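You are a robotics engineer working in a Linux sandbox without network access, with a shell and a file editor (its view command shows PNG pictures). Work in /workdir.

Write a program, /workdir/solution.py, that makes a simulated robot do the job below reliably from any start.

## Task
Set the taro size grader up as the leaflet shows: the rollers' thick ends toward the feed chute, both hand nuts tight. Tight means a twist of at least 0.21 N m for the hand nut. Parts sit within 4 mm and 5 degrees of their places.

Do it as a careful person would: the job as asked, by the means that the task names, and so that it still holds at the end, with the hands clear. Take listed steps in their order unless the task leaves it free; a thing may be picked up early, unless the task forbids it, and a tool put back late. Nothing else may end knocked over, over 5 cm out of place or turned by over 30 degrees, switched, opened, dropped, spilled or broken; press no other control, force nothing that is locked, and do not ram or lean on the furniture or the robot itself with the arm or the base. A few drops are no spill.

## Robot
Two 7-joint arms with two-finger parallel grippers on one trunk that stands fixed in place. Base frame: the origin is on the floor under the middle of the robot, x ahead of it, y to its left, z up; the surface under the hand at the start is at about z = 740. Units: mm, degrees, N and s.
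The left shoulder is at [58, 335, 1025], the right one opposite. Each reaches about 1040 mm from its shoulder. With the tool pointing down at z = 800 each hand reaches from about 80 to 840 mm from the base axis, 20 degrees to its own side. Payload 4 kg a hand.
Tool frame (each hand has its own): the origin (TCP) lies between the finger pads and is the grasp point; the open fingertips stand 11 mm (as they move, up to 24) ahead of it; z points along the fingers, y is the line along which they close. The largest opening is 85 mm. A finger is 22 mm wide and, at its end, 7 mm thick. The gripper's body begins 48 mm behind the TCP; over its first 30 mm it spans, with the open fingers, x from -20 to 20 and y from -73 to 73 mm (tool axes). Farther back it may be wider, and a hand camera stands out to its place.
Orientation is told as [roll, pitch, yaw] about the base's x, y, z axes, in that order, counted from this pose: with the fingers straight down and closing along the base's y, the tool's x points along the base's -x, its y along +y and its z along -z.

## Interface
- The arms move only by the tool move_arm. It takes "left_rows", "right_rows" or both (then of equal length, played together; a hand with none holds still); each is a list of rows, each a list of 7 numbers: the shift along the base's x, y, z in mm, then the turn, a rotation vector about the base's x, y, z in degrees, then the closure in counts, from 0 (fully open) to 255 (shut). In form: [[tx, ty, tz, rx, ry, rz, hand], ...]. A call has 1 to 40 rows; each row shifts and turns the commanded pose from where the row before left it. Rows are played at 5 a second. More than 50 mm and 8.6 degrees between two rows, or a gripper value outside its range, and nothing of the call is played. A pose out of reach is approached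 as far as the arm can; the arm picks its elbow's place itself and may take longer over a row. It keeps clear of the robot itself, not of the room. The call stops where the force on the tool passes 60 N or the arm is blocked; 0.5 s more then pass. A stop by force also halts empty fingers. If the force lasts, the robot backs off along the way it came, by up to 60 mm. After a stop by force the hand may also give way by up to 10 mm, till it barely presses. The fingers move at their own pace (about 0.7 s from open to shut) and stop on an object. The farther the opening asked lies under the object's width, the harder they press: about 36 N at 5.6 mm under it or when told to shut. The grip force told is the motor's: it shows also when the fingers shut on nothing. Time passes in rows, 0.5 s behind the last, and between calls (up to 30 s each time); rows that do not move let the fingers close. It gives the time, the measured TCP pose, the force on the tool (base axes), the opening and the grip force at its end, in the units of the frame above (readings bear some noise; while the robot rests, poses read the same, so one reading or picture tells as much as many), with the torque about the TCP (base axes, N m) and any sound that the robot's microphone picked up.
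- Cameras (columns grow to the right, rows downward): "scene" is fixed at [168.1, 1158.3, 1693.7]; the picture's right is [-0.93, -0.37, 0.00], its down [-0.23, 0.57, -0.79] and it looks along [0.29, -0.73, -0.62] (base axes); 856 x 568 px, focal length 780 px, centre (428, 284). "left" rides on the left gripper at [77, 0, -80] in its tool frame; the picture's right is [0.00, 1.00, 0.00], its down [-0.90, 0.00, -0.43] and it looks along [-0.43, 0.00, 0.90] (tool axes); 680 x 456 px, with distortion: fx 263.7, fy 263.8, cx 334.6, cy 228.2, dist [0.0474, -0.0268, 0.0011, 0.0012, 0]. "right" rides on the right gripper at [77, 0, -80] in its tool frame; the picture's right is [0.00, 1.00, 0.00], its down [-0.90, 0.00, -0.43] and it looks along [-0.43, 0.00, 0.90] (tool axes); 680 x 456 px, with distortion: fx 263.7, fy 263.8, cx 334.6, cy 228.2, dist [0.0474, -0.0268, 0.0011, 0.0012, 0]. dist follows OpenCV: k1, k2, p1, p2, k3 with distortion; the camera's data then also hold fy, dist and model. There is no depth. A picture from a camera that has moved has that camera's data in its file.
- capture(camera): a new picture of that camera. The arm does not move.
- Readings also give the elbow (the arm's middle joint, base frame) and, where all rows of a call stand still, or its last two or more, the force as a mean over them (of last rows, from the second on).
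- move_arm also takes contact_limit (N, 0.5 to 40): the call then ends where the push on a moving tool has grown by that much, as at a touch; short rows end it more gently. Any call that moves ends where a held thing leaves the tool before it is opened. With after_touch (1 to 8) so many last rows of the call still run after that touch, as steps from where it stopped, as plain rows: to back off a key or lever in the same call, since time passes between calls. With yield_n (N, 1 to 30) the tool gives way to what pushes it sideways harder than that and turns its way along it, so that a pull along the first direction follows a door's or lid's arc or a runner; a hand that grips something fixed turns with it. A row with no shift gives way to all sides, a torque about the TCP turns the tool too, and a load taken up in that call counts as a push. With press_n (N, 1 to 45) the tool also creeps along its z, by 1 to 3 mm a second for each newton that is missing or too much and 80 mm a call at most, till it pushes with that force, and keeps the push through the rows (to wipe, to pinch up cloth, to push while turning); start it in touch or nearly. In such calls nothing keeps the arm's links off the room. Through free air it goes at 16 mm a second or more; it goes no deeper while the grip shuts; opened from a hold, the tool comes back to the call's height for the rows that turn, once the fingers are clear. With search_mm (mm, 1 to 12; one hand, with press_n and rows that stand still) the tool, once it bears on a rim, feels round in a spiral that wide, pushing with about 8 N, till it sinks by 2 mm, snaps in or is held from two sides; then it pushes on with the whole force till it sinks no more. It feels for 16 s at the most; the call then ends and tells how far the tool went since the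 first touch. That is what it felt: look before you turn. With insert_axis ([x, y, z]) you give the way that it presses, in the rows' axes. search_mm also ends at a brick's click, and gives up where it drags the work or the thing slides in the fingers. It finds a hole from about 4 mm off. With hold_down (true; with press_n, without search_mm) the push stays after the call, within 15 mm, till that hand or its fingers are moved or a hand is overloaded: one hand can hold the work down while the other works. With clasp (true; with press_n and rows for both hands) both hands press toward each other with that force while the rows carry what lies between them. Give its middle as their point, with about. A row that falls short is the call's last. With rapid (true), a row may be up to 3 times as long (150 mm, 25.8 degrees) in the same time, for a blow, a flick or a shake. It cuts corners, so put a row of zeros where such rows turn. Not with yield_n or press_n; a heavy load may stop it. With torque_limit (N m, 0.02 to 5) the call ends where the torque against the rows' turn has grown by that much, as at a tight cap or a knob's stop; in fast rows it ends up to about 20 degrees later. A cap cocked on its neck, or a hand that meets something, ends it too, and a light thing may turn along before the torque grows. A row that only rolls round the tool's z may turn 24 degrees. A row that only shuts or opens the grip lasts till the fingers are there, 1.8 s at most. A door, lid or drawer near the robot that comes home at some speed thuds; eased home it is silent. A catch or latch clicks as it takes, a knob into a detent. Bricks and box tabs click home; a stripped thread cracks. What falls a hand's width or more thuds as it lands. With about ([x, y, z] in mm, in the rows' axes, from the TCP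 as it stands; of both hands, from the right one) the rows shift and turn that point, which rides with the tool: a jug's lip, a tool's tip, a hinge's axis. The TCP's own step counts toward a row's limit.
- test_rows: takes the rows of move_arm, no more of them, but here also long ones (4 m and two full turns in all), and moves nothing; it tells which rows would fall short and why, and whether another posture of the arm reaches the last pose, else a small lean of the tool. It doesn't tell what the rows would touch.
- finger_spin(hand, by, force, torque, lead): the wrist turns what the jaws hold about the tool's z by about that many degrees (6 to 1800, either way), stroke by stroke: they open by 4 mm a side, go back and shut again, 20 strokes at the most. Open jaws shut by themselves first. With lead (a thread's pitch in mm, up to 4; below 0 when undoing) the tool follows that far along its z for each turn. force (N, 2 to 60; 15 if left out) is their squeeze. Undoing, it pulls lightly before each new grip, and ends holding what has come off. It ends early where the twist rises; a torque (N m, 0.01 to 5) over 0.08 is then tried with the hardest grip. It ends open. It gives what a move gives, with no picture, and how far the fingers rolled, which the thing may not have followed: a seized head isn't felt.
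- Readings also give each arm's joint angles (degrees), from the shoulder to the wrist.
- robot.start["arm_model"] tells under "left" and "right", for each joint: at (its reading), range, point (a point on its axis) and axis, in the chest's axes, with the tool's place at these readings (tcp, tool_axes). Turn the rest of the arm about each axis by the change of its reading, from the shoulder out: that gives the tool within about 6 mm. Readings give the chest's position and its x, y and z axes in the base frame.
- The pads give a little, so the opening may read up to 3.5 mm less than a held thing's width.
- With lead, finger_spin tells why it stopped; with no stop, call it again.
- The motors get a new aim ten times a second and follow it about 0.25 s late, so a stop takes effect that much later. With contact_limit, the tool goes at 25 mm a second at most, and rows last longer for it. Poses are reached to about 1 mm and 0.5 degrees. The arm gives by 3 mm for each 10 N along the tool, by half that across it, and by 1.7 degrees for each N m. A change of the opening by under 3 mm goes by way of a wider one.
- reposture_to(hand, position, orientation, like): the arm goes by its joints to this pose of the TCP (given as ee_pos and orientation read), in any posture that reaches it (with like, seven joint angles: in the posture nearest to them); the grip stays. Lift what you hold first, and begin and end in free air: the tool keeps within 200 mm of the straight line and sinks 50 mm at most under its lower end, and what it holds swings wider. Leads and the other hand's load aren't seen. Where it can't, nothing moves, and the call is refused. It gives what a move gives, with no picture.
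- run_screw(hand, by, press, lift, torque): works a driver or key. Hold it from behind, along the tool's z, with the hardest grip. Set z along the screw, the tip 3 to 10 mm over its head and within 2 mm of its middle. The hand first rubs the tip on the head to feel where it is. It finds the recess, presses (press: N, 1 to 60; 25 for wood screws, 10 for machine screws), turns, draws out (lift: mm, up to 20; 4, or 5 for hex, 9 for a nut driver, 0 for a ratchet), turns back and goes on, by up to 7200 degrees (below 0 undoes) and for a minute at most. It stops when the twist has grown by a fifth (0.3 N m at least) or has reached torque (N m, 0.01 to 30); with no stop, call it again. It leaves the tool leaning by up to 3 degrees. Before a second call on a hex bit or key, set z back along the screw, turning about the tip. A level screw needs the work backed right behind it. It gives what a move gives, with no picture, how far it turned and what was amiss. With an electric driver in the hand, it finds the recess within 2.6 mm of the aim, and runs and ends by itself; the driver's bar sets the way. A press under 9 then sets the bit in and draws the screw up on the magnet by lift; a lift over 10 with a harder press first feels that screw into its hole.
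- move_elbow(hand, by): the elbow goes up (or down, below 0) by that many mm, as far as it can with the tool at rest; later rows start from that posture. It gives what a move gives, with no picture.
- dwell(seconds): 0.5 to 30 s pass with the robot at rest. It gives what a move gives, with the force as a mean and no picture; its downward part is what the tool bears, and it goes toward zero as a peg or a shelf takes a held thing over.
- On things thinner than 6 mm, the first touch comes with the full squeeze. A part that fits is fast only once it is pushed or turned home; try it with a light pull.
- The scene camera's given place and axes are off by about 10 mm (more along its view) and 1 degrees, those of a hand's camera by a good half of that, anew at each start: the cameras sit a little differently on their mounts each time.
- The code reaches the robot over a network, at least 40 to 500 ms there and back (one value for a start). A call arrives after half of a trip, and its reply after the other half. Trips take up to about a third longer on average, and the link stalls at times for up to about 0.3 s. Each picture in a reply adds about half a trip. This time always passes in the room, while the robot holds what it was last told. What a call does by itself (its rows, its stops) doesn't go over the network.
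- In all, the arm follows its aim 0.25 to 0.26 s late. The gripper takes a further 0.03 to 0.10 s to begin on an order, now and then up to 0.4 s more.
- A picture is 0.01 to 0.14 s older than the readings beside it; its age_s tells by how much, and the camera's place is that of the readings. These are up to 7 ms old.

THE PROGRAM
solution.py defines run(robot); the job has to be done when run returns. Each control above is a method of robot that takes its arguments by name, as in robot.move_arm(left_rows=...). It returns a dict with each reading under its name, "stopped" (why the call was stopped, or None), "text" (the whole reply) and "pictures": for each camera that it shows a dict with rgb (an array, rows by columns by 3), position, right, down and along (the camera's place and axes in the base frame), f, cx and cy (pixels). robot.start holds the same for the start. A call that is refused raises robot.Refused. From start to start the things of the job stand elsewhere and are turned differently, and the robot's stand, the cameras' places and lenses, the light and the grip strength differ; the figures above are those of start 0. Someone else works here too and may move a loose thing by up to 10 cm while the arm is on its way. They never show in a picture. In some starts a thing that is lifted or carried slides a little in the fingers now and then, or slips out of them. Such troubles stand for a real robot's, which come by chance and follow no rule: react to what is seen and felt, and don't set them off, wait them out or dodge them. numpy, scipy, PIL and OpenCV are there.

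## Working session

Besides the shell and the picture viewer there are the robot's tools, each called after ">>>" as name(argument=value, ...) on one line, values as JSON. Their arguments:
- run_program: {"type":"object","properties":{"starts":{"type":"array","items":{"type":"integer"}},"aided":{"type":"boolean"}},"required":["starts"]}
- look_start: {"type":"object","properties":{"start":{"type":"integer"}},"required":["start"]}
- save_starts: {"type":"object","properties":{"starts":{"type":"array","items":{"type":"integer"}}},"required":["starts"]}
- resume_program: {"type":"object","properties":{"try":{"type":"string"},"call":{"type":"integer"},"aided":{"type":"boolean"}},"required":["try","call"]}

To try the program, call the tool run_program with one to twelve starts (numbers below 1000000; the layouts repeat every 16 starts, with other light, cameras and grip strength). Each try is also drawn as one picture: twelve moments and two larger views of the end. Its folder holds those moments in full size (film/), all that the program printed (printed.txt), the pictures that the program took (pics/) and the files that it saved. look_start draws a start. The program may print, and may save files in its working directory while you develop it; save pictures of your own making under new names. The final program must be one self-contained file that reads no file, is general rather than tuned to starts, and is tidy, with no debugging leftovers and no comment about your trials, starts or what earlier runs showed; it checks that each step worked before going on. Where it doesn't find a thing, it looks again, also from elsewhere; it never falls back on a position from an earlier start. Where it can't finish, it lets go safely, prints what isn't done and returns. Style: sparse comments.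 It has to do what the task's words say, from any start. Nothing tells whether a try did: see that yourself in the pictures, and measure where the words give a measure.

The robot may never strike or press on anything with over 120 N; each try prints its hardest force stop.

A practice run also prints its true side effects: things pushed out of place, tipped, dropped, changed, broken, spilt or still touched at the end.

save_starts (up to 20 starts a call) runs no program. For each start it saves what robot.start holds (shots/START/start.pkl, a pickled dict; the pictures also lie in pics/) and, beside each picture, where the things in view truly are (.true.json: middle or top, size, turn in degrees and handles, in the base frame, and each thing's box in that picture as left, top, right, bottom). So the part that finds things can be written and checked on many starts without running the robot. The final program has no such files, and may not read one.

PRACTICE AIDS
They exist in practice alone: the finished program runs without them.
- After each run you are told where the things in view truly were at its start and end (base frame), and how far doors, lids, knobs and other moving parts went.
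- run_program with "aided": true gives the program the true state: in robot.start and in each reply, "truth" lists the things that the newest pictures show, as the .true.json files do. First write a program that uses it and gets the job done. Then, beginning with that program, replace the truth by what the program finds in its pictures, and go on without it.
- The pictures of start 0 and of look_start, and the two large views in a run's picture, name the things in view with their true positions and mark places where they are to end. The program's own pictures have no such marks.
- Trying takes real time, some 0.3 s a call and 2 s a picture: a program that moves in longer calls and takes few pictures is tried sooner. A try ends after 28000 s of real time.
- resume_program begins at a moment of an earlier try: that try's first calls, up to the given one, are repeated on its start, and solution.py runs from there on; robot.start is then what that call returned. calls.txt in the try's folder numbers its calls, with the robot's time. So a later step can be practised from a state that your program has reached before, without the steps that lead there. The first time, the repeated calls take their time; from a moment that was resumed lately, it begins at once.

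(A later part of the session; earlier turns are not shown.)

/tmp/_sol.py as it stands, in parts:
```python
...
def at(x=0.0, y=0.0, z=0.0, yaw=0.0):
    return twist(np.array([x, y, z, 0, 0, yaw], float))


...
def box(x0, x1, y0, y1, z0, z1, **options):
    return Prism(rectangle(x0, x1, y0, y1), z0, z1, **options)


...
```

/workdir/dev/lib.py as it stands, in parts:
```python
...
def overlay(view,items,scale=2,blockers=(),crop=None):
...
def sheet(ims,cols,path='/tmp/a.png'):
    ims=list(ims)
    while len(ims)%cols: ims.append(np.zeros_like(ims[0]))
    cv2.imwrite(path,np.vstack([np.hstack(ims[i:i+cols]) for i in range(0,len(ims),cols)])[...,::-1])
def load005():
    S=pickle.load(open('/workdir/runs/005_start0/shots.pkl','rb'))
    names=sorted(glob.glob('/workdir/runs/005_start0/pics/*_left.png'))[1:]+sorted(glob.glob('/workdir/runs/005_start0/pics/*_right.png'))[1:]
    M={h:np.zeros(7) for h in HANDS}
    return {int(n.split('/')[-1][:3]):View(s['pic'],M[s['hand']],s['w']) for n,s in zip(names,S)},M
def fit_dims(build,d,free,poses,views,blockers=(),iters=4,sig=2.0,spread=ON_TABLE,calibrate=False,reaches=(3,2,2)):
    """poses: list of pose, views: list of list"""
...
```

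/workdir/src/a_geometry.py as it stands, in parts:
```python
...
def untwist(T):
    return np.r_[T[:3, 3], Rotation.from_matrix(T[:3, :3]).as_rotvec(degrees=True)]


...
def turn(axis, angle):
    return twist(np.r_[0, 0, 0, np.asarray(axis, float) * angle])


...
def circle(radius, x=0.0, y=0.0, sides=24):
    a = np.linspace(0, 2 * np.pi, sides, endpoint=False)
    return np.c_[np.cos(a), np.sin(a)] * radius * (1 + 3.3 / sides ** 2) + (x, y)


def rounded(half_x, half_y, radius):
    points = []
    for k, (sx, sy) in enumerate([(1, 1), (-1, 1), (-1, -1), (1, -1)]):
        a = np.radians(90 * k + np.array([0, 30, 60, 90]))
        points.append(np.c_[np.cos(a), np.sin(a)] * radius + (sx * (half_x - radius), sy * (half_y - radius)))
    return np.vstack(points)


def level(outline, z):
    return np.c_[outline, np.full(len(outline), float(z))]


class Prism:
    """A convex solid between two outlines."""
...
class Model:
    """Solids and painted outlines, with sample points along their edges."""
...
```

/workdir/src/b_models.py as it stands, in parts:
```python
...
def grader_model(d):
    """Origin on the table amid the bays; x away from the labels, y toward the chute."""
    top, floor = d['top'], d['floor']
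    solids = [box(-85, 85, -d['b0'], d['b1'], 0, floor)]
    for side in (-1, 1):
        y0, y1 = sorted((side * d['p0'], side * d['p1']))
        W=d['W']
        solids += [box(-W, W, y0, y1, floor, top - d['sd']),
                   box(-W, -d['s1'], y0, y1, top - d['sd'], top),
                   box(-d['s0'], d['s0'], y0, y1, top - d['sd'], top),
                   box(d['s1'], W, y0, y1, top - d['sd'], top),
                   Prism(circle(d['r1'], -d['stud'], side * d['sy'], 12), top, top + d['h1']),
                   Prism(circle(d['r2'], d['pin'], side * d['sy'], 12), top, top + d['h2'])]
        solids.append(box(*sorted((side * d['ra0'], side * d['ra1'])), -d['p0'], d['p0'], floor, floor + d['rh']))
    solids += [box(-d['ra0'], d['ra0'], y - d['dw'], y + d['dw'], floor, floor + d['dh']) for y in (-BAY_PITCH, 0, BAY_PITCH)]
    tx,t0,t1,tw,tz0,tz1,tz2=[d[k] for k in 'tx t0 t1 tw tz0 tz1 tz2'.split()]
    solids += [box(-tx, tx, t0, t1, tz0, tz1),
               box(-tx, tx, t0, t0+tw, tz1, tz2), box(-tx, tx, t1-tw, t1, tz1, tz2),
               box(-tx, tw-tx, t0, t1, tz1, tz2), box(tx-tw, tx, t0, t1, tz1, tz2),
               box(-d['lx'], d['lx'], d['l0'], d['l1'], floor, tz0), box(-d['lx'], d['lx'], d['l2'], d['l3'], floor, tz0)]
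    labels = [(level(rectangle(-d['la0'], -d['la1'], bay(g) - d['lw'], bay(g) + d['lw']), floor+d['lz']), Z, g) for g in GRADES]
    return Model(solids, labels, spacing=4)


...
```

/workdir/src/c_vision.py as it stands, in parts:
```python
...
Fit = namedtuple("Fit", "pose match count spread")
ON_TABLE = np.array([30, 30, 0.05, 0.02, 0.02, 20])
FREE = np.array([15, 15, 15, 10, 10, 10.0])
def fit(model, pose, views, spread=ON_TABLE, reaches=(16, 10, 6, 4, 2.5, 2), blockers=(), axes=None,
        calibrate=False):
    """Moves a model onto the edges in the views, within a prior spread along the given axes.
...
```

View /tmp/a.png

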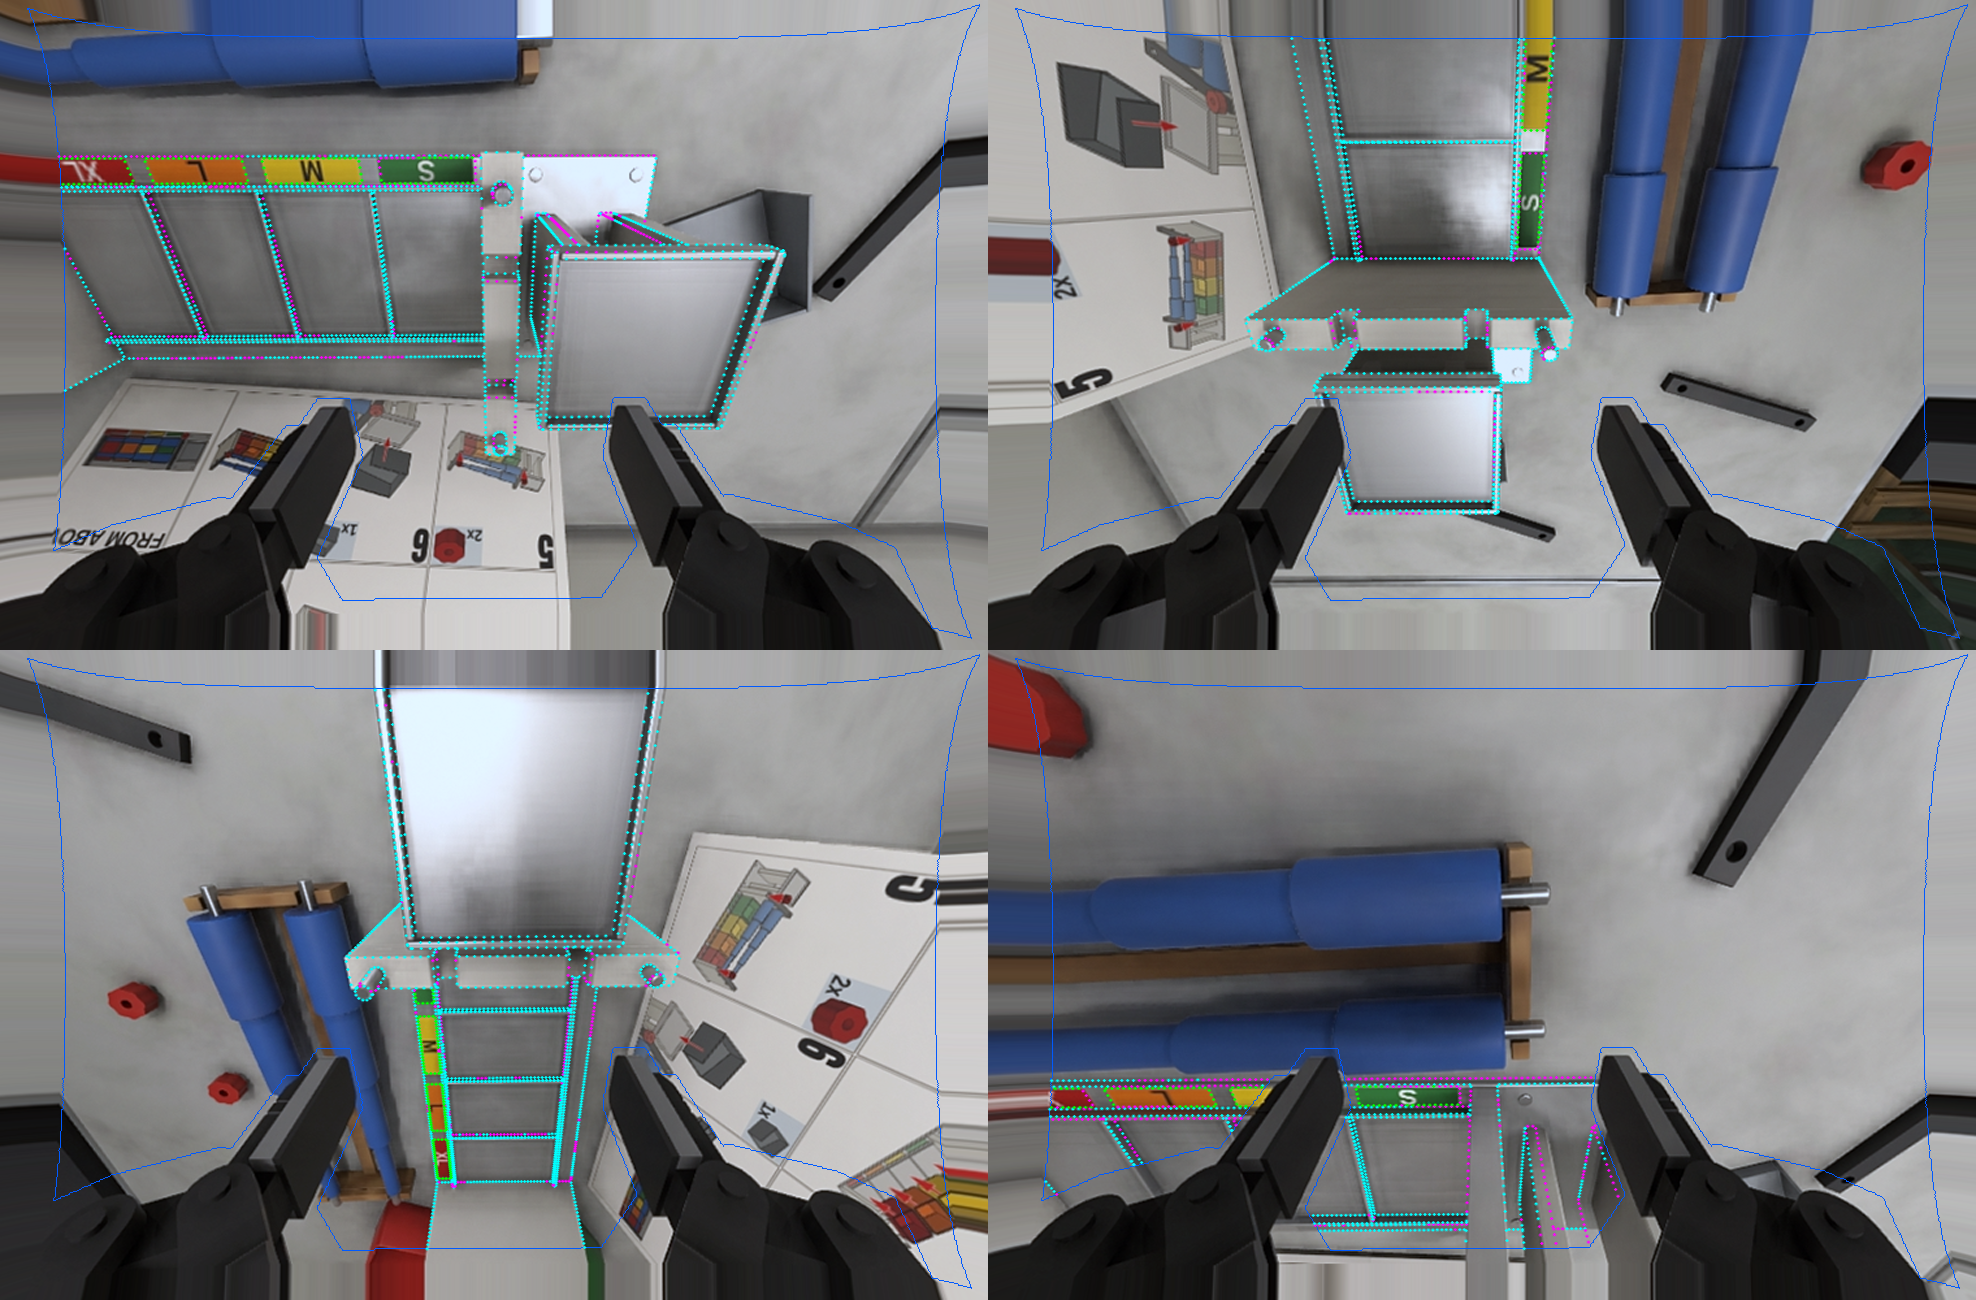

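```bash
cd /workdir; python3 - <<'E'
import re
s=open('src/b_models.py').read()
s=s.replace("floor, floor + d['rh']))","floor, floor + d['rh'], drawn=False))").replace("floor, floor + d['dh'])","floor, floor + d['dh'], drawn=False)").replace("floor, tz0)","floor, tz0, drawn=False)")
open('src/b_models.py','w').write(s)
s=open('src/c_vision.py').read()
s=s.replace("ON_TABLE = np.array([30, 30, 0.05, 0.02, 0.02, 20])","ON_TABLE = np.array([30, 30, 1e-3, 1e-4, 1e-4, 20])")
open('src/c_vision.py','w').write(s)
E
cat > /tmp/t.py <<'E'
exec(open('dev/lib.py').read())
np.set_printoptions(precision=2,suppress=True,linewidth=150)
V,M=load005()
M['left'][:]=[3.838,-3.338,1.828,-.291,.168,.235,.0]
d={'top': 125.74, 'floor': 5.83, 'b0': 188.38, 'b1': 295.6, 'p0': 170.38, 'p1': 188.15, 'W': 84.84, 'sd': 12.23, 's0': 29.01, 's1': 40.73, 'r1': 3.8, 'r2': 3.73, 'stud': 69.98, 'pin': 70.06, 'sy': 179.0, 'h1': 21.22, 'h2': 11.33, 'ra0': 61.89, 'ra1': 64.67, 'rh': 6.55, 'dw': 1.5, 'dh': 4.54, 'tx': 47.6, 't0': 199.73, 't1': 296.71, 'tw': 2.86, 'tz0': 131.78, 'tz1': 137.95, 'tz2': 144.42, 'lx': 44.74, 'l0': 205, 'l1': 217, 'l2': 258.67, 'l3': 272, 'la0': 83.63, 'la1': 66.59, 'lw': 35.24, 'lz': 0.3}
ks=(17,19,22,24,26,29,31,33,36,38,40,43,45,47,50,52,54,57,86,88,128,130,132,135,137,139,142)
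vs=[V[k] for k in ks]
r=fit(grader_model(d),at(693,25,740),vs,ON_TABLE,calibrate=True); print(untwist(r.pose),M)
P=[r.pose]
d=fit_dims(grader_model,d,[k for k in d if k not in('lz','ra0','ra1','rh','dw','dh','lx','l0','l1','l2','l3')],P,[vs],iters=5,calibrate=True)
print(untwist(P[0]),M,M['left'][6],M['right'][6])
m=grader_model(d)
for k in ks:
    r=fit(m,P[0],[V[k]],np.array([3,3,3,1e-4,1e-4,1]),(3,2,2)); print(k,untwist(r.pose)[[0,1,2,5]]-untwist(P[0])[[0,1,2,5]],round(r.match,2),r.count)
for h,kk in (('left',ks[:20]),('right',ks[20:])):
    r=fit(m,P[0],[V[k] for k in kk],np.array([3,3,3,1,1,1]),(3,2,2),calibrate=True); print(h,untwist(r.pose),M[h],M[h][6])
E
python3 /tmp/t.py
```

```text
[693.19  25.43 740.    -0.     0.     0.09] {'left': array([ 3.7 , -2.79,  2.4 , -0.1 ,  0.25,  0.17, -0.  ]), 'right': array([ 1.25, -2.44,  0.72, -0.13, -0.45, -0.49, -0.  ])}
0 match 0.812 rms 0.479 maxstep 0.83
1 match 0.816 rms 0.474 maxstep 1.7
2 match 0.82 rms 0.473 maxstep 0.31
3 match 0.822 rms 0.471 maxstep 0.19
4 match 0.823 rms 0.469 maxstep 0.13
{'top': 125.66, 'floor': 5.24, 'b0': 185.22, 'b1': 295.32, 'p0': 170.41, 'p1': 188.16, 'W': 84.9, 'sd': 12.03, 's0': 29.02, 's1': 40.68, 'r1': 3.79, 'r2': 3.8, 'stud': 69.9, 'pin': 70.09, 'sy': 179.11, 'h1': 21.24, 'h2': 11.16, 'ra0': 61.89, 'ra1': 64.67, 'rh': 6.55, 'dw': 1.5, 'dh': 4.54, 'tx': 47.52, 't0': 199.9, 't1': 296.76, 'tw': 2.74, 'tz0': 131.18, 'tz1': 137.3, 'tz2': 143.89, 'lx': 44.74, 'l0': 205, 'l1': 217, 'l2': 258.67, 'l3': 272, 'la0': 84.12, 'la1': 66.97, 'lw': 35.06, 'lz': 0.3}
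[693.32  25.43 740.    -0.     0.     0.11] {'left': array([ 3.77, -2.91,  2.64, -0.1 ,  0.23,  0.16, -0.  ]), 'right': array([ 1.15, -2.41,  0.39, -0.11, -0.43, -0.52, -0.  ])} -0.0006729008316659115 -0.0032248501211751238
17 [-0.19 -0.16  0.12 -0.04] 0.82 1270
19 [ 0.1  -0.25  0.26 -0.  ] 0.8 855
22 [-0.17 -0.57  0.06  0.01] 0.85 745
24 [ 0.   -0.19  0.18  0.03] 0.87 713
26 [-0.23  0.4  -0.61 -0.01] 0.89 724
29 [-0.32 -0.17  0.2  -0.09] 0.83 816
31 [0.16 0.01 0.07 0.05] 0.86 846
33 [-0.09 -0.05  0.32 -0.05] 0.77 817
36 [-0.3   0.01  0.22 -0.04] 0.85 800
38 [-0.23 -0.03 -0.24 -0.05] 0.86 824
40 [-0.    0.14 -0.06 -0.08] 0.8 695
43 [ 0.16  0.52  0.3  -0.03] 0.86 795
45 [-0.09 -0.08 -0.02 -0.06] 0.82 869
47 [ 0.25 -0.12 -0.47  0.  ] 0.89 641
50 [0.72 0.04 0.38 0.17] 0.8 766
52 [ 0.15 -0.1  -0.15 -0.01] 0.79 789
54 [0.06 0.5  0.41 0.  ] 0.88 686
57 [0.71 0.59 0.95 0.1 ] 0.77 168
86 [0.69 0.69 0.79 0.13] 0.76 370
88 [ 0.14  0.33 -0.   -0.01] 0.9 464
128 [-0.09  0.37  0.53  0.  ] 0.84 543
130 [0.22 0.19 0.38 0.06] 0.86 525
132 [-0.1   0.19 -0.05  0.06] 0.82 425
135 [-0.23  0.38 -0.48  0.03] 0.79 486
137 [ 0.2  -0.11  0.08 -0.01] 0.84 661
139 [ 0.36  0.37  0.15 -0.09] 0.87 629
142 [ 0.26 -0.04 -0.57 -0.  ] 0.88 719
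left [693.17  25.16 740.39  -0.1   -0.03   0.04] [ 3.93 -3.03  2.75 -0.14  0.18  0.21 -0.  ] -0.0014855298800534977
right [693.69  25.64 740.43   0.     0.09  -0.01] [ 1.22 -2.28  0.63 -0.12 -0.48 -0.41 -0.01] -0.006120866822736192
```

```bash
cd /workdir; cat > /tmp/t.py <<'E'
exec(open('dev/lib.py').read())
np.set_printoptions(precision=2,suppress=True,linewidth=150)
V,M=load005()
M['left'][:]=[ 3.85, -3.0,  2.5, -0.15 ,  0.2,  0.2, 0]; M['right'][:]=[ 1.15, -2.41,  0.39, -0.11, -0.43, -0.5,-.002]
ims=[]
def cup(d,c='yellow'):
    return Model([Prism(rounded(d['bx'],d['by'],d['br']),0,d['h'],top=rounded(d['tx'],d['ty'],d['tr']),colour=c)],[(level(rounded(d['tx']-d['w'],d['ty']-d['w'],4),d['h']),Z,None)])
ks=[144,146,149,151]; P=[at(556,-425,740,37)]
P[0]=fit(cup(dict(bx=57,by=37,br=6,tx=59,ty=39,tr=6,h=56,w=2.5)),P[0],[V[k] for k in ks]).pose
d=fit_dims(cup,dict(bx=57,by=37,br=6,tx=59,ty=39,tr=6,h=56,w=2.5),'bx by br tx ty tr h w'.split(),P,[[V[k] for k in ks]]); print(untwist(P[0]))
ims+=[overlay(V[k],[(cup(d),P[0])],2,crop=(600,480)) for k in (146,149,151)]
def chute(d):
    x,y,h,w=d['x'],d['y'],d['h'],d['w']
    side=turn(Z,90)@turn(X,90)
    return Model([box(-x,w-x,-y,y,0,h,colour='grey'),box(x-w,x,-y,y,0,h,colour='grey'),box(-x,x,y-w,y,0,h,colour='grey'),
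        Prism(np.array([(-y,0),(y-w,0),(y-w,d['f1']),(-y,d['f0'])]),w-x,x-w,side,colour='grey')])
ks=[57,59,62,64]; d=dict(x=42.5,y=43.5,h=52,w=3,f0=8,f1=22)
best=max((fit(chute(d),at(749,414,740,-158+a),[V[k] for k in ks]) for a in (0,90,180,270)),key=lambda r:r.match); print(best[1:3],untwist(best.pose)); P=[best.pose]
d=fit_dims(chute,d,list(d),P,[[V[k] for k in ks]],iters=6); print(untwist(P[0]))
ims+=[overlay(V[k],[(chute(d),P[0])],2,crop=(600,480)) for k in (57,59,64)]
def bar(d):
    return Model([box(-d['x'],d['x'],-d['y'],d['y'],0,d['h'],colour='black')],[(level(circle(d['r'],s*d['s'],0,16),d['h']),Z,None) for s in(-1,1)],spacing=2)
ks=[67,69,72]; d=dict(x=85,y=9,h=10,r=5,s=70); P=[fit(bar(d),at(393,346,740,162),[V[k] for k in ks]).pose]
d=fit_dims(bar,d,list(d),P,[[V[k] for k in ks]]); print(untwist(P[0]))
ims+=[overlay(V[k],[(bar(d),P[0])],2,crop=(600,480)) for k in (69,)]
def nut(d):
    return Model([Prism(circle(d['R']),0,d['h'],colour='red')],[(level(circle(d['r'],0,0,16),d['h']),Z,None)],spacing=2)
ks=[74,76,79,81]; d=dict(R=15.4,h=19,r=4.2); P=[fit(nut(d),at(355,126,740),[V[k] for k in ks]).pose]
d=fit_dims(nut,d,list(d),P,[[V[k] for k in ks]]); print(untwist(P[0]))
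ims+=[overlay(V[k],[(nut(d),P[0])],5,crop=(600,480)) for k in (76,)]
def roller(d):
    ys=[d['y0'],d['y1'],0,d['y3'],d['y4']]; A=turn(X,-90)
    return Model([Prism(circle(d['r%d'%i]),ys[i],ys[i+1],A,colour='blue') for i in range(4)]+[Prism(circle(d['rs'],sides=12),-d['L'],d['L'],A)])
ks=[86,88,91,17,24,26,38,40]; d=dict(y0=-168,y1=-85,y3=85,y4=168,r0=8,r1=12,r2=16,r3=20,rs=5,L=190); sp=np.array([30,30,3,1,1e-4,5])
P=[fit(roller(d),T,[V[k] for k in ks],sp).pose for T in (at(484,43,770,-3),at(556,46,770,-3))]
d=fit_dims(roller,d,list(d),P,[[V[k] for k in ks]]*2,spread=sp); print(untwist(P[0]),untwist(P[1]))
ims+=[overlay(V[k],[(roller(d),P[0]),(roller(d),P[1])],1.3,crop=(600,480)) for k in (86,)]
sheet(ims,3)
E
python3 /tmp/t.py
```

```text
0 match 0.718 rms 0.366 maxstep 1.44
1 match 0.883 rms 0.359 maxstep 0.35
2 match 0.897 rms 0.355 maxstep 0.09
3 match 0.901 rms 0.351 maxstep 0.05
{'bx': 57.94, 'by': 38.38, 'br': 4.71, 'tx': 58.51, 'ty': 38.53, 'tr': 5.73, 'h': 56.99, 'w': 2.2}
[ 556.05 -424.4   740.     -0.     -0.     36.94]
(np.float64(0.8716707021791767), 1239) [748.47 414.44 740.     0.    -0.   -68.05]
0 match 0.874 rms 0.364 maxstep 1.48
1 match 0.884 rms 0.349 maxstep 0.1
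2 match 0.886 rms 0.344 maxstep 0.06
3 match 0.886 rms 0.343 maxstep 0.02
4 match 0.886 rms 0.342 maxstep 0.02
5 match 0.884 rms 0.341 maxstep 0.0
{'x': 42.28, 'y': 43.16, 'h': 52.43, 'w': 3.02, 'f0': 9.03, 'f1': 23.68}
[748.35 414.47 740.    -0.    -0.   -68.02]
0 match 0.862 rms 0.371 maxstep 0.54
1 match 0.909 rms 0.362 maxstep 0.09
2 match 0.908 rms 0.359 maxstep 0.04
3 match 0.908 rms 0.358 maxstep 0.02
{'x': 84.84, 'y': 8.79, 'h': 10.69, 'r': 4.76, 's': 69.91}
[392.34 346.72 740.     0.    -0.   161.87]
0 match 0.464 rms 0.536 maxstep 1.14
1 match 0.599 rms 0.53 maxstep 0.12
2 match 0.565 rms 0.529 maxstep 0.01
3 match 0.541 rms 0.542 maxstep 0.01
{'R': 15.22, 'h': 20.27, 'r': 4.46}
[354.51 126.47 740.    -0.     0.   -62.63]
0 match 0.832 rms 0.381 maxstep 0.8
1 match 0.858 rms 0.379 maxstep 0.4
2 match 0.866 rms 0.373 maxstep 0.18
3 match 0.871 rms 0.369 maxstep 0.19
{'y0': -166.97, 'y1': -83.64, 'y3': 84.33, 'y4': 167.5, 'r0': 7.88, 'r1': 11.86, 'r2': 15.98, 'r3': 19.97, 'rs': 4.97, 'L': 188.83}
[482.97  43.16 771.18  -0.13  -0.     2.81] [554.7   46.54 770.81  -0.17  -0.     2.82]
```

View /tmp/a.png

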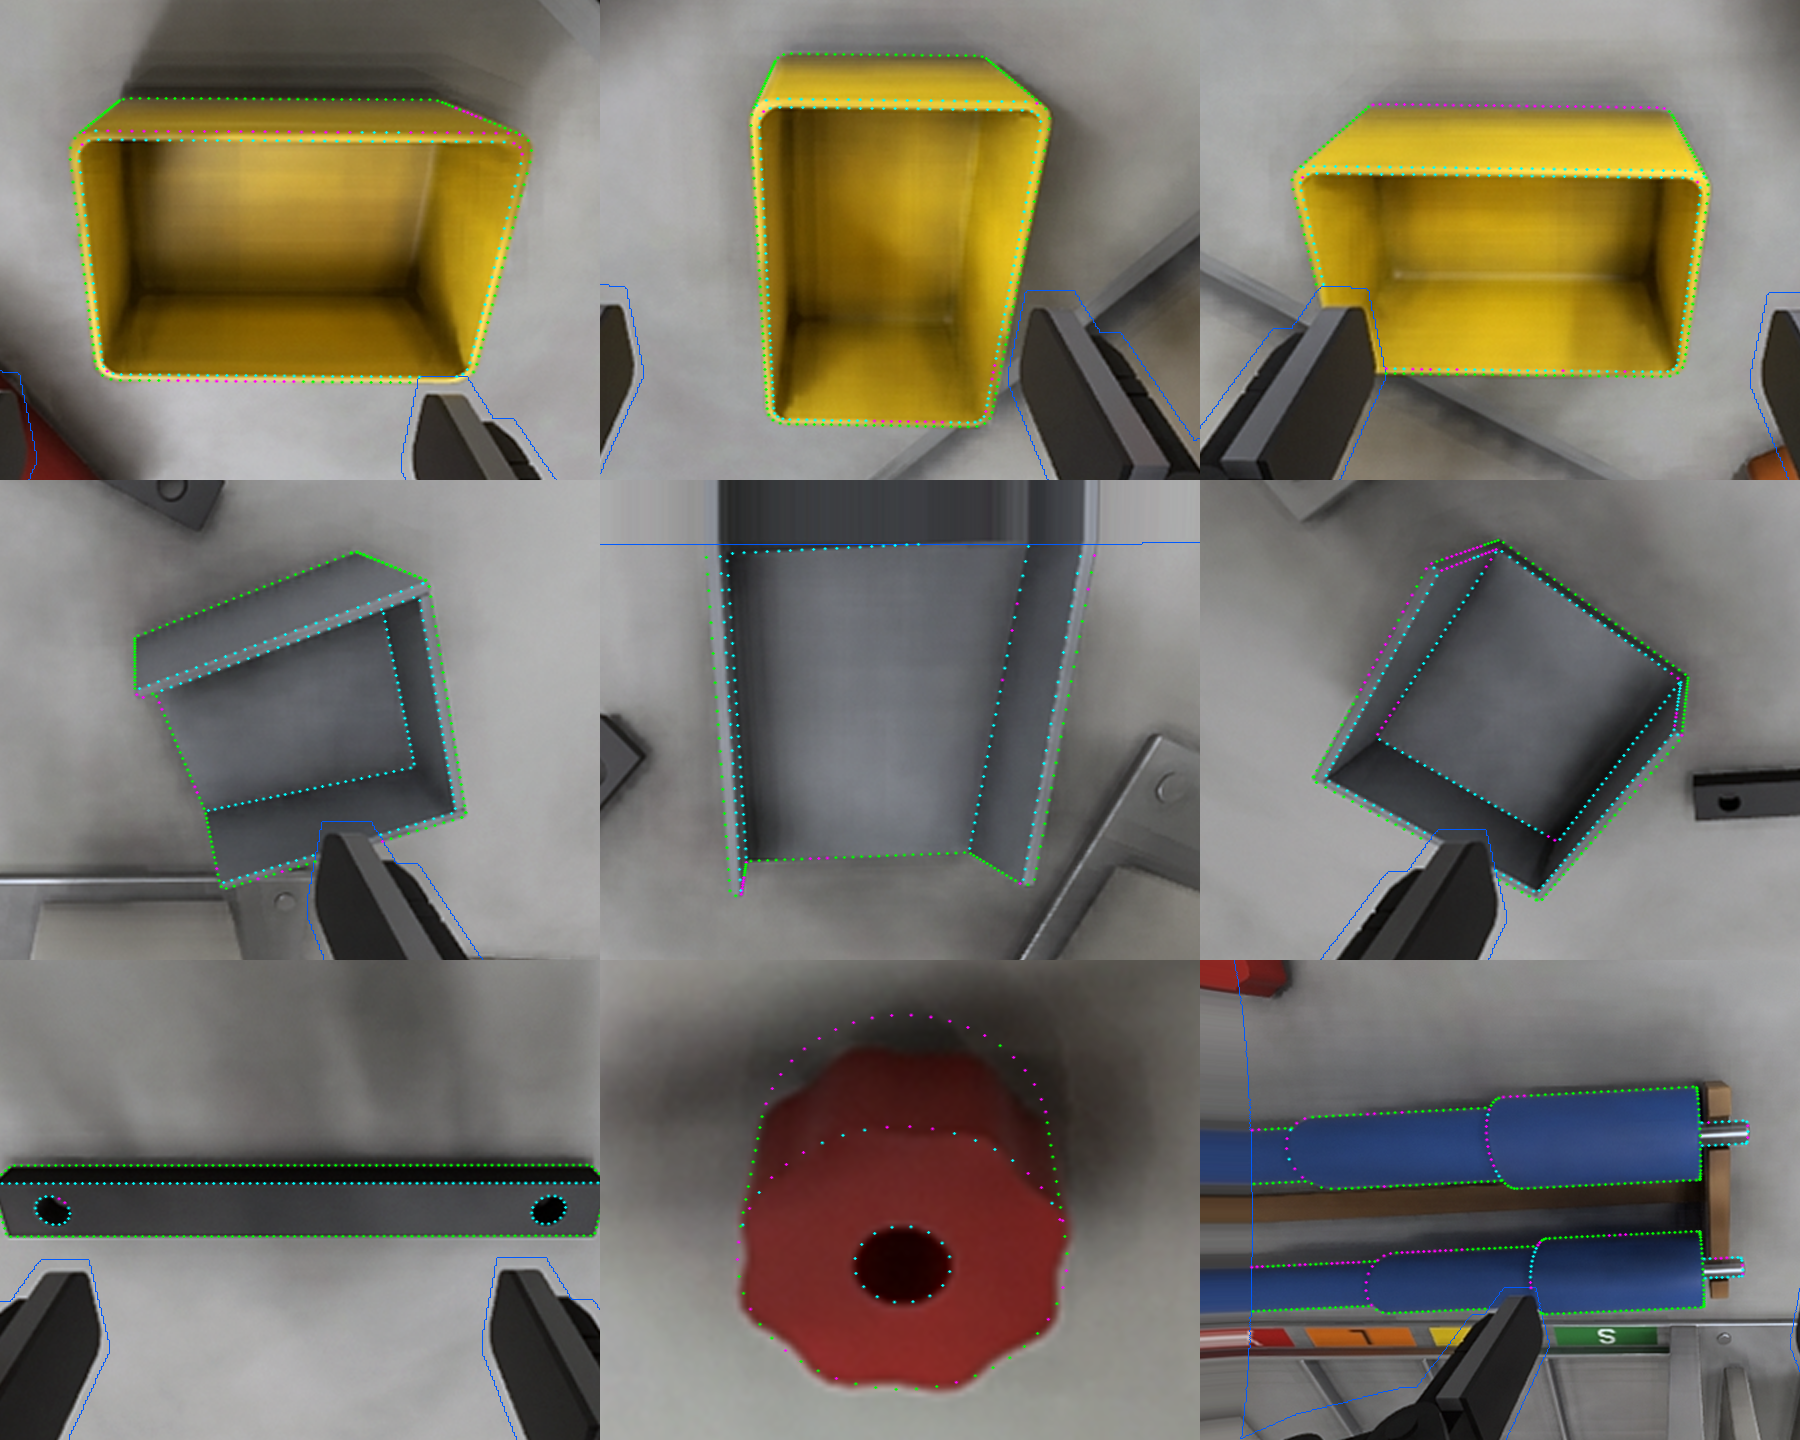

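```bash
cd /workdir; ls -la . src dev runs; wc -l src/* dev/*; cat src/a_geometry.py
```

```text
.:
total 40
drwxr-xr-x  8 agent agent 4096 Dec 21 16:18 .
drwxr-xr-x 22 root  root  4096 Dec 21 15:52 ..
drwxr-xr-x  2 agent agent 4096 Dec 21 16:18 dev
drwxr-xr-x  2 agent agent 4096 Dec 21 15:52 pics
drwxr-xr-x  5 agent agent 4096 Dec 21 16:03 runs
drwxr-xr-x 19 agent agent 4096 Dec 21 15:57 shots
-rw-r--r--  1 agent agent 3780 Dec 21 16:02 solution.py
drwxr-xr-x  2 agent agent 4096 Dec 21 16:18 src
drwxr-xr-x  3 agent agent 4096 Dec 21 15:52 start0
-rw-r--r--  1 agent agent  671 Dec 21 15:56 tools_list.py

dev:
total 32
drwxr-xr-x 2 agent agent 4096 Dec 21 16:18 .
drwxr-xr-x 8 agent agent 4096 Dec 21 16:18 ..
-rw-r--r-- 1 agent agent 2901 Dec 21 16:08 ba.py
-rw-r--r-- 1 agent agent 1696 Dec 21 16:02 base.py
-rw-r--r-- 1 agent agent 3248 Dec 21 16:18 lib.py
-rw-r--r-- 1 agent agent 2022 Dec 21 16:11 meas.py
-rw-r--r-- 1 agent agent  712 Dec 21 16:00 mont.py
-rw-r--r-- 1 agent agent 1461 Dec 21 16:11 panel.py

runs:
total 20
drwxr-xr-x 5 agent agent 4096 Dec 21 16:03 .
drwxr-xr-x 8 agent agent 4096 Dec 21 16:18 ..
drwxr-xr-x 3 agent agent 4096 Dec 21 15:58 003_start14
drwxr-xr-x 4 agent agent 4096 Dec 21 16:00 004_start0
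drwxr-xr-x 4 agent agent 4096 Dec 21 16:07 005_start0

src:
total 32
drwxr-xr-x 2 agent agent  4096 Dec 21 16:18 .
drwxr-xr-x 8 agent agent  4096 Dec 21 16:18 ..
-rw-r--r-- 1 agent agent  5419 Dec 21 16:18 a_geometry.py
-rw-r--r-- 1 agent agent  2778 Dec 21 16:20 b_models.py
-rw-r--r-- 1 agent agent 11143 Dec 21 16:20 c_vision.py
  156 src/a_geometry.py
   57 src/b_models.py
  218 src/c_vision.py
   49 dev/ba.py
   30 dev/base.py
   55 dev/lib.py
   29 dev/meas.py
   14 dev/mont.py
   25 dev/panel.py
  633 total
"""Sets up the taro size grader: cups, rollers, keeper bars, hand nuts, feed chute.

Lengths are in mm and angles in degrees. Poses are 4 x 4 matrices in the base frame.
"""
import itertools
from collections import namedtuple

import cv2
import numpy as np
from numpy.linalg import inv, norm
from scipy.spatial.transform import Rotation

X, Y, Z = np.eye(3)
HANDS = ("left", "right")
TABLE = 740.0


# ---------------------------------------------------------------- geometry

def twist(v):
    T = np.eye(4)
    T[:3, :3] = Rotation.from_rotvec(v[3:6], degrees=True).as_matrix()
    T[:3, 3] = v[:3]
    return T


def untwist(T):
    return np.r_[T[:3, 3], Rotation.from_matrix(T[:3, :3]).as_rotvec(degrees=True)]


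def at(x=0.0, y=0.0, z=0.0, yaw=0.0):
    return twist(np.array([x, y, z, 0, 0, yaw], float))


def turn(axis, angle):
    return twist(np.r_[0, 0, 0, np.asarray(axis, float) * angle])


def moved(T, shift):
    return at(*shift) @ T


def spun(T, axis, angle, centre=None):
    centre = T[:3, 3] if centre is None else centre
    return at(*centre) @ turn(axis, angle) @ at(*-centre) @ T


def carry(T, points):
    return points @ T[:3, :3].T + T[:3, 3]


def unit(v):
    return v / np.maximum(norm(v, axis=-1, keepdims=True), 1e-9)


def wrap(angle):
    return (angle + 180) % 360 - 180


def heading(v):
    return np.degrees(np.arctan2(v[1], v[0]))


def angle_between(a, b):
    return np.degrees(np.arccos(np.clip(unit(a) @ unit(b), -1, 1)))


def rectangle(x0, x1, y0, y1):
    return np.array([(x0, y0), (x1, y0), (x1, y1), (x0, y1)], float)


def circle(radius, x=0.0, y=0.0, sides=24):
    a = np.linspace(0, 2 * np.pi, sides, endpoint=False)
    return np.c_[np.cos(a), np.sin(a)] * radius * (1 + 3.3 / sides ** 2) + (x, y)


def rounded(half_x, half_y, radius):
    points = []
    for k, (sx, sy) in enumerate([(1, 1), (-1, 1), (-1, -1), (1, -1)]):
        a = np.radians(90 * k + np.array([0, 30, 60, 90]))
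        points.append(np.c_[np.cos(a), np.sin(a)] * radius + (sx * (half_x - radius), sy * (half_y - radius)))
    return np.vstack(points)


def level(outline, z):
    return np.c_[outline, np.full(len(outline), float(z))]


class Prism:
    """A convex solid between two outlines."""

    def __init__(self, outline, z0, z1, pose=np.eye(4), top=None, drawn=True, colour=None):
        low = carry(pose, level(outline, z0))
        high = carry(pose, level(outline if top is None else top, z1))
        self.corners = np.vstack([low, high])
        self.drawn, self.colour = drawn, colour
        sides = unit(np.cross(np.roll(low, -1, 0) - low, high - low))
        self.normals = np.vstack([sides, -pose[:3, 2], pose[:3, 2]])
        self.offsets = (self.normals @ self.corners.T).max(1)
        self.edges = []
        for i in range(len(low)):
            j = (i + 1) % len(low)
            self.edges += [(low[i], low[j], sides[i], self.normals[-2]),
                           (high[i], high[j], sides[i], self.normals[-1]),
                           (low[j], high[j], sides[i], sides[j])]

    def distance(self, points):
        return (points @ self.normals.T - self.offsets).max(-1)

    def hides(self, points, eye):
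        start = points @ self.normals.T - self.offsets + 0.15
        end = eye @ self.normals.T - self.offsets + 0.15
        crossing = start / np.where(abs(start - end) < 1e-9, 1e-9, start - end)
        enter = np.where(start > 0, np.where(end < 0, crossing, 2), 0).max(1)
        leave = np.where((start <= 0) & (end > 0), crossing, 1).min(1)
        return enter < leave


def box(x0, x1, y0, y1, z0, z1, **options):
    return Prism(rectangle(x0, x1, y0, y1), z0, z1, **options)


class Model:
    """Solids and painted outlines, with sample points along their edges."""

    def __init__(self, solids, marks=(), spacing=3.0):
        self.solids = solids
        self.corners = np.vstack([s.corners for s in solids])
        self.centre = (self.corners.min(0) + self.corners.max(0)) / 2
        self.radius = norm(self.corners - self.centre, axis=1).max()
        lines = [(*edge, s.colour, False) for s in solids if s.drawn for edge in s.edges]
        for outline, normal, colour in marks:
            for a, b in zip(outline, np.roll(outline, -1, 0)):
                lines.append((a, b, normal, unit(np.cross(b - a, normal)), colour, True))
        rows = []
        for a, b, first, second, colour, painted in lines:
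            count = max(1, round(norm(b - a) / spacing))
            rows += [(a + (b - a) * (k + 0.5) / count, unit(b - a), first, second, colour or "", painted)
                     for k in range(count)]
        points, along, first, second, colour, painted = map(np.array, zip(*rows))
        smooth = (first * second).sum(1) > 0.8
        filled = sum(self.distance(points + 0.2 * (i * first + j * second)) < 0
                     for i in (-1, 1) for j in (-1, 1))
        keep = painted | smooth | (filled % 2 == 1)
        self.points, self.along, self.first, self.second = points[keep], along[keep], first[keep], second[keep]
        self.colour, self.painted, self.smooth = colour[keep], painted[keep], smooth[keep]

    def distance(self, points):
        return np.min([s.distance(points) for s in self.solids], axis=0)

    def hides(self, points, eye):
        hidden = np.zeros(len(points), bool)
        for solid in self.solids:
            hidden |= solid.hides(points, eye)
        return hidden
```

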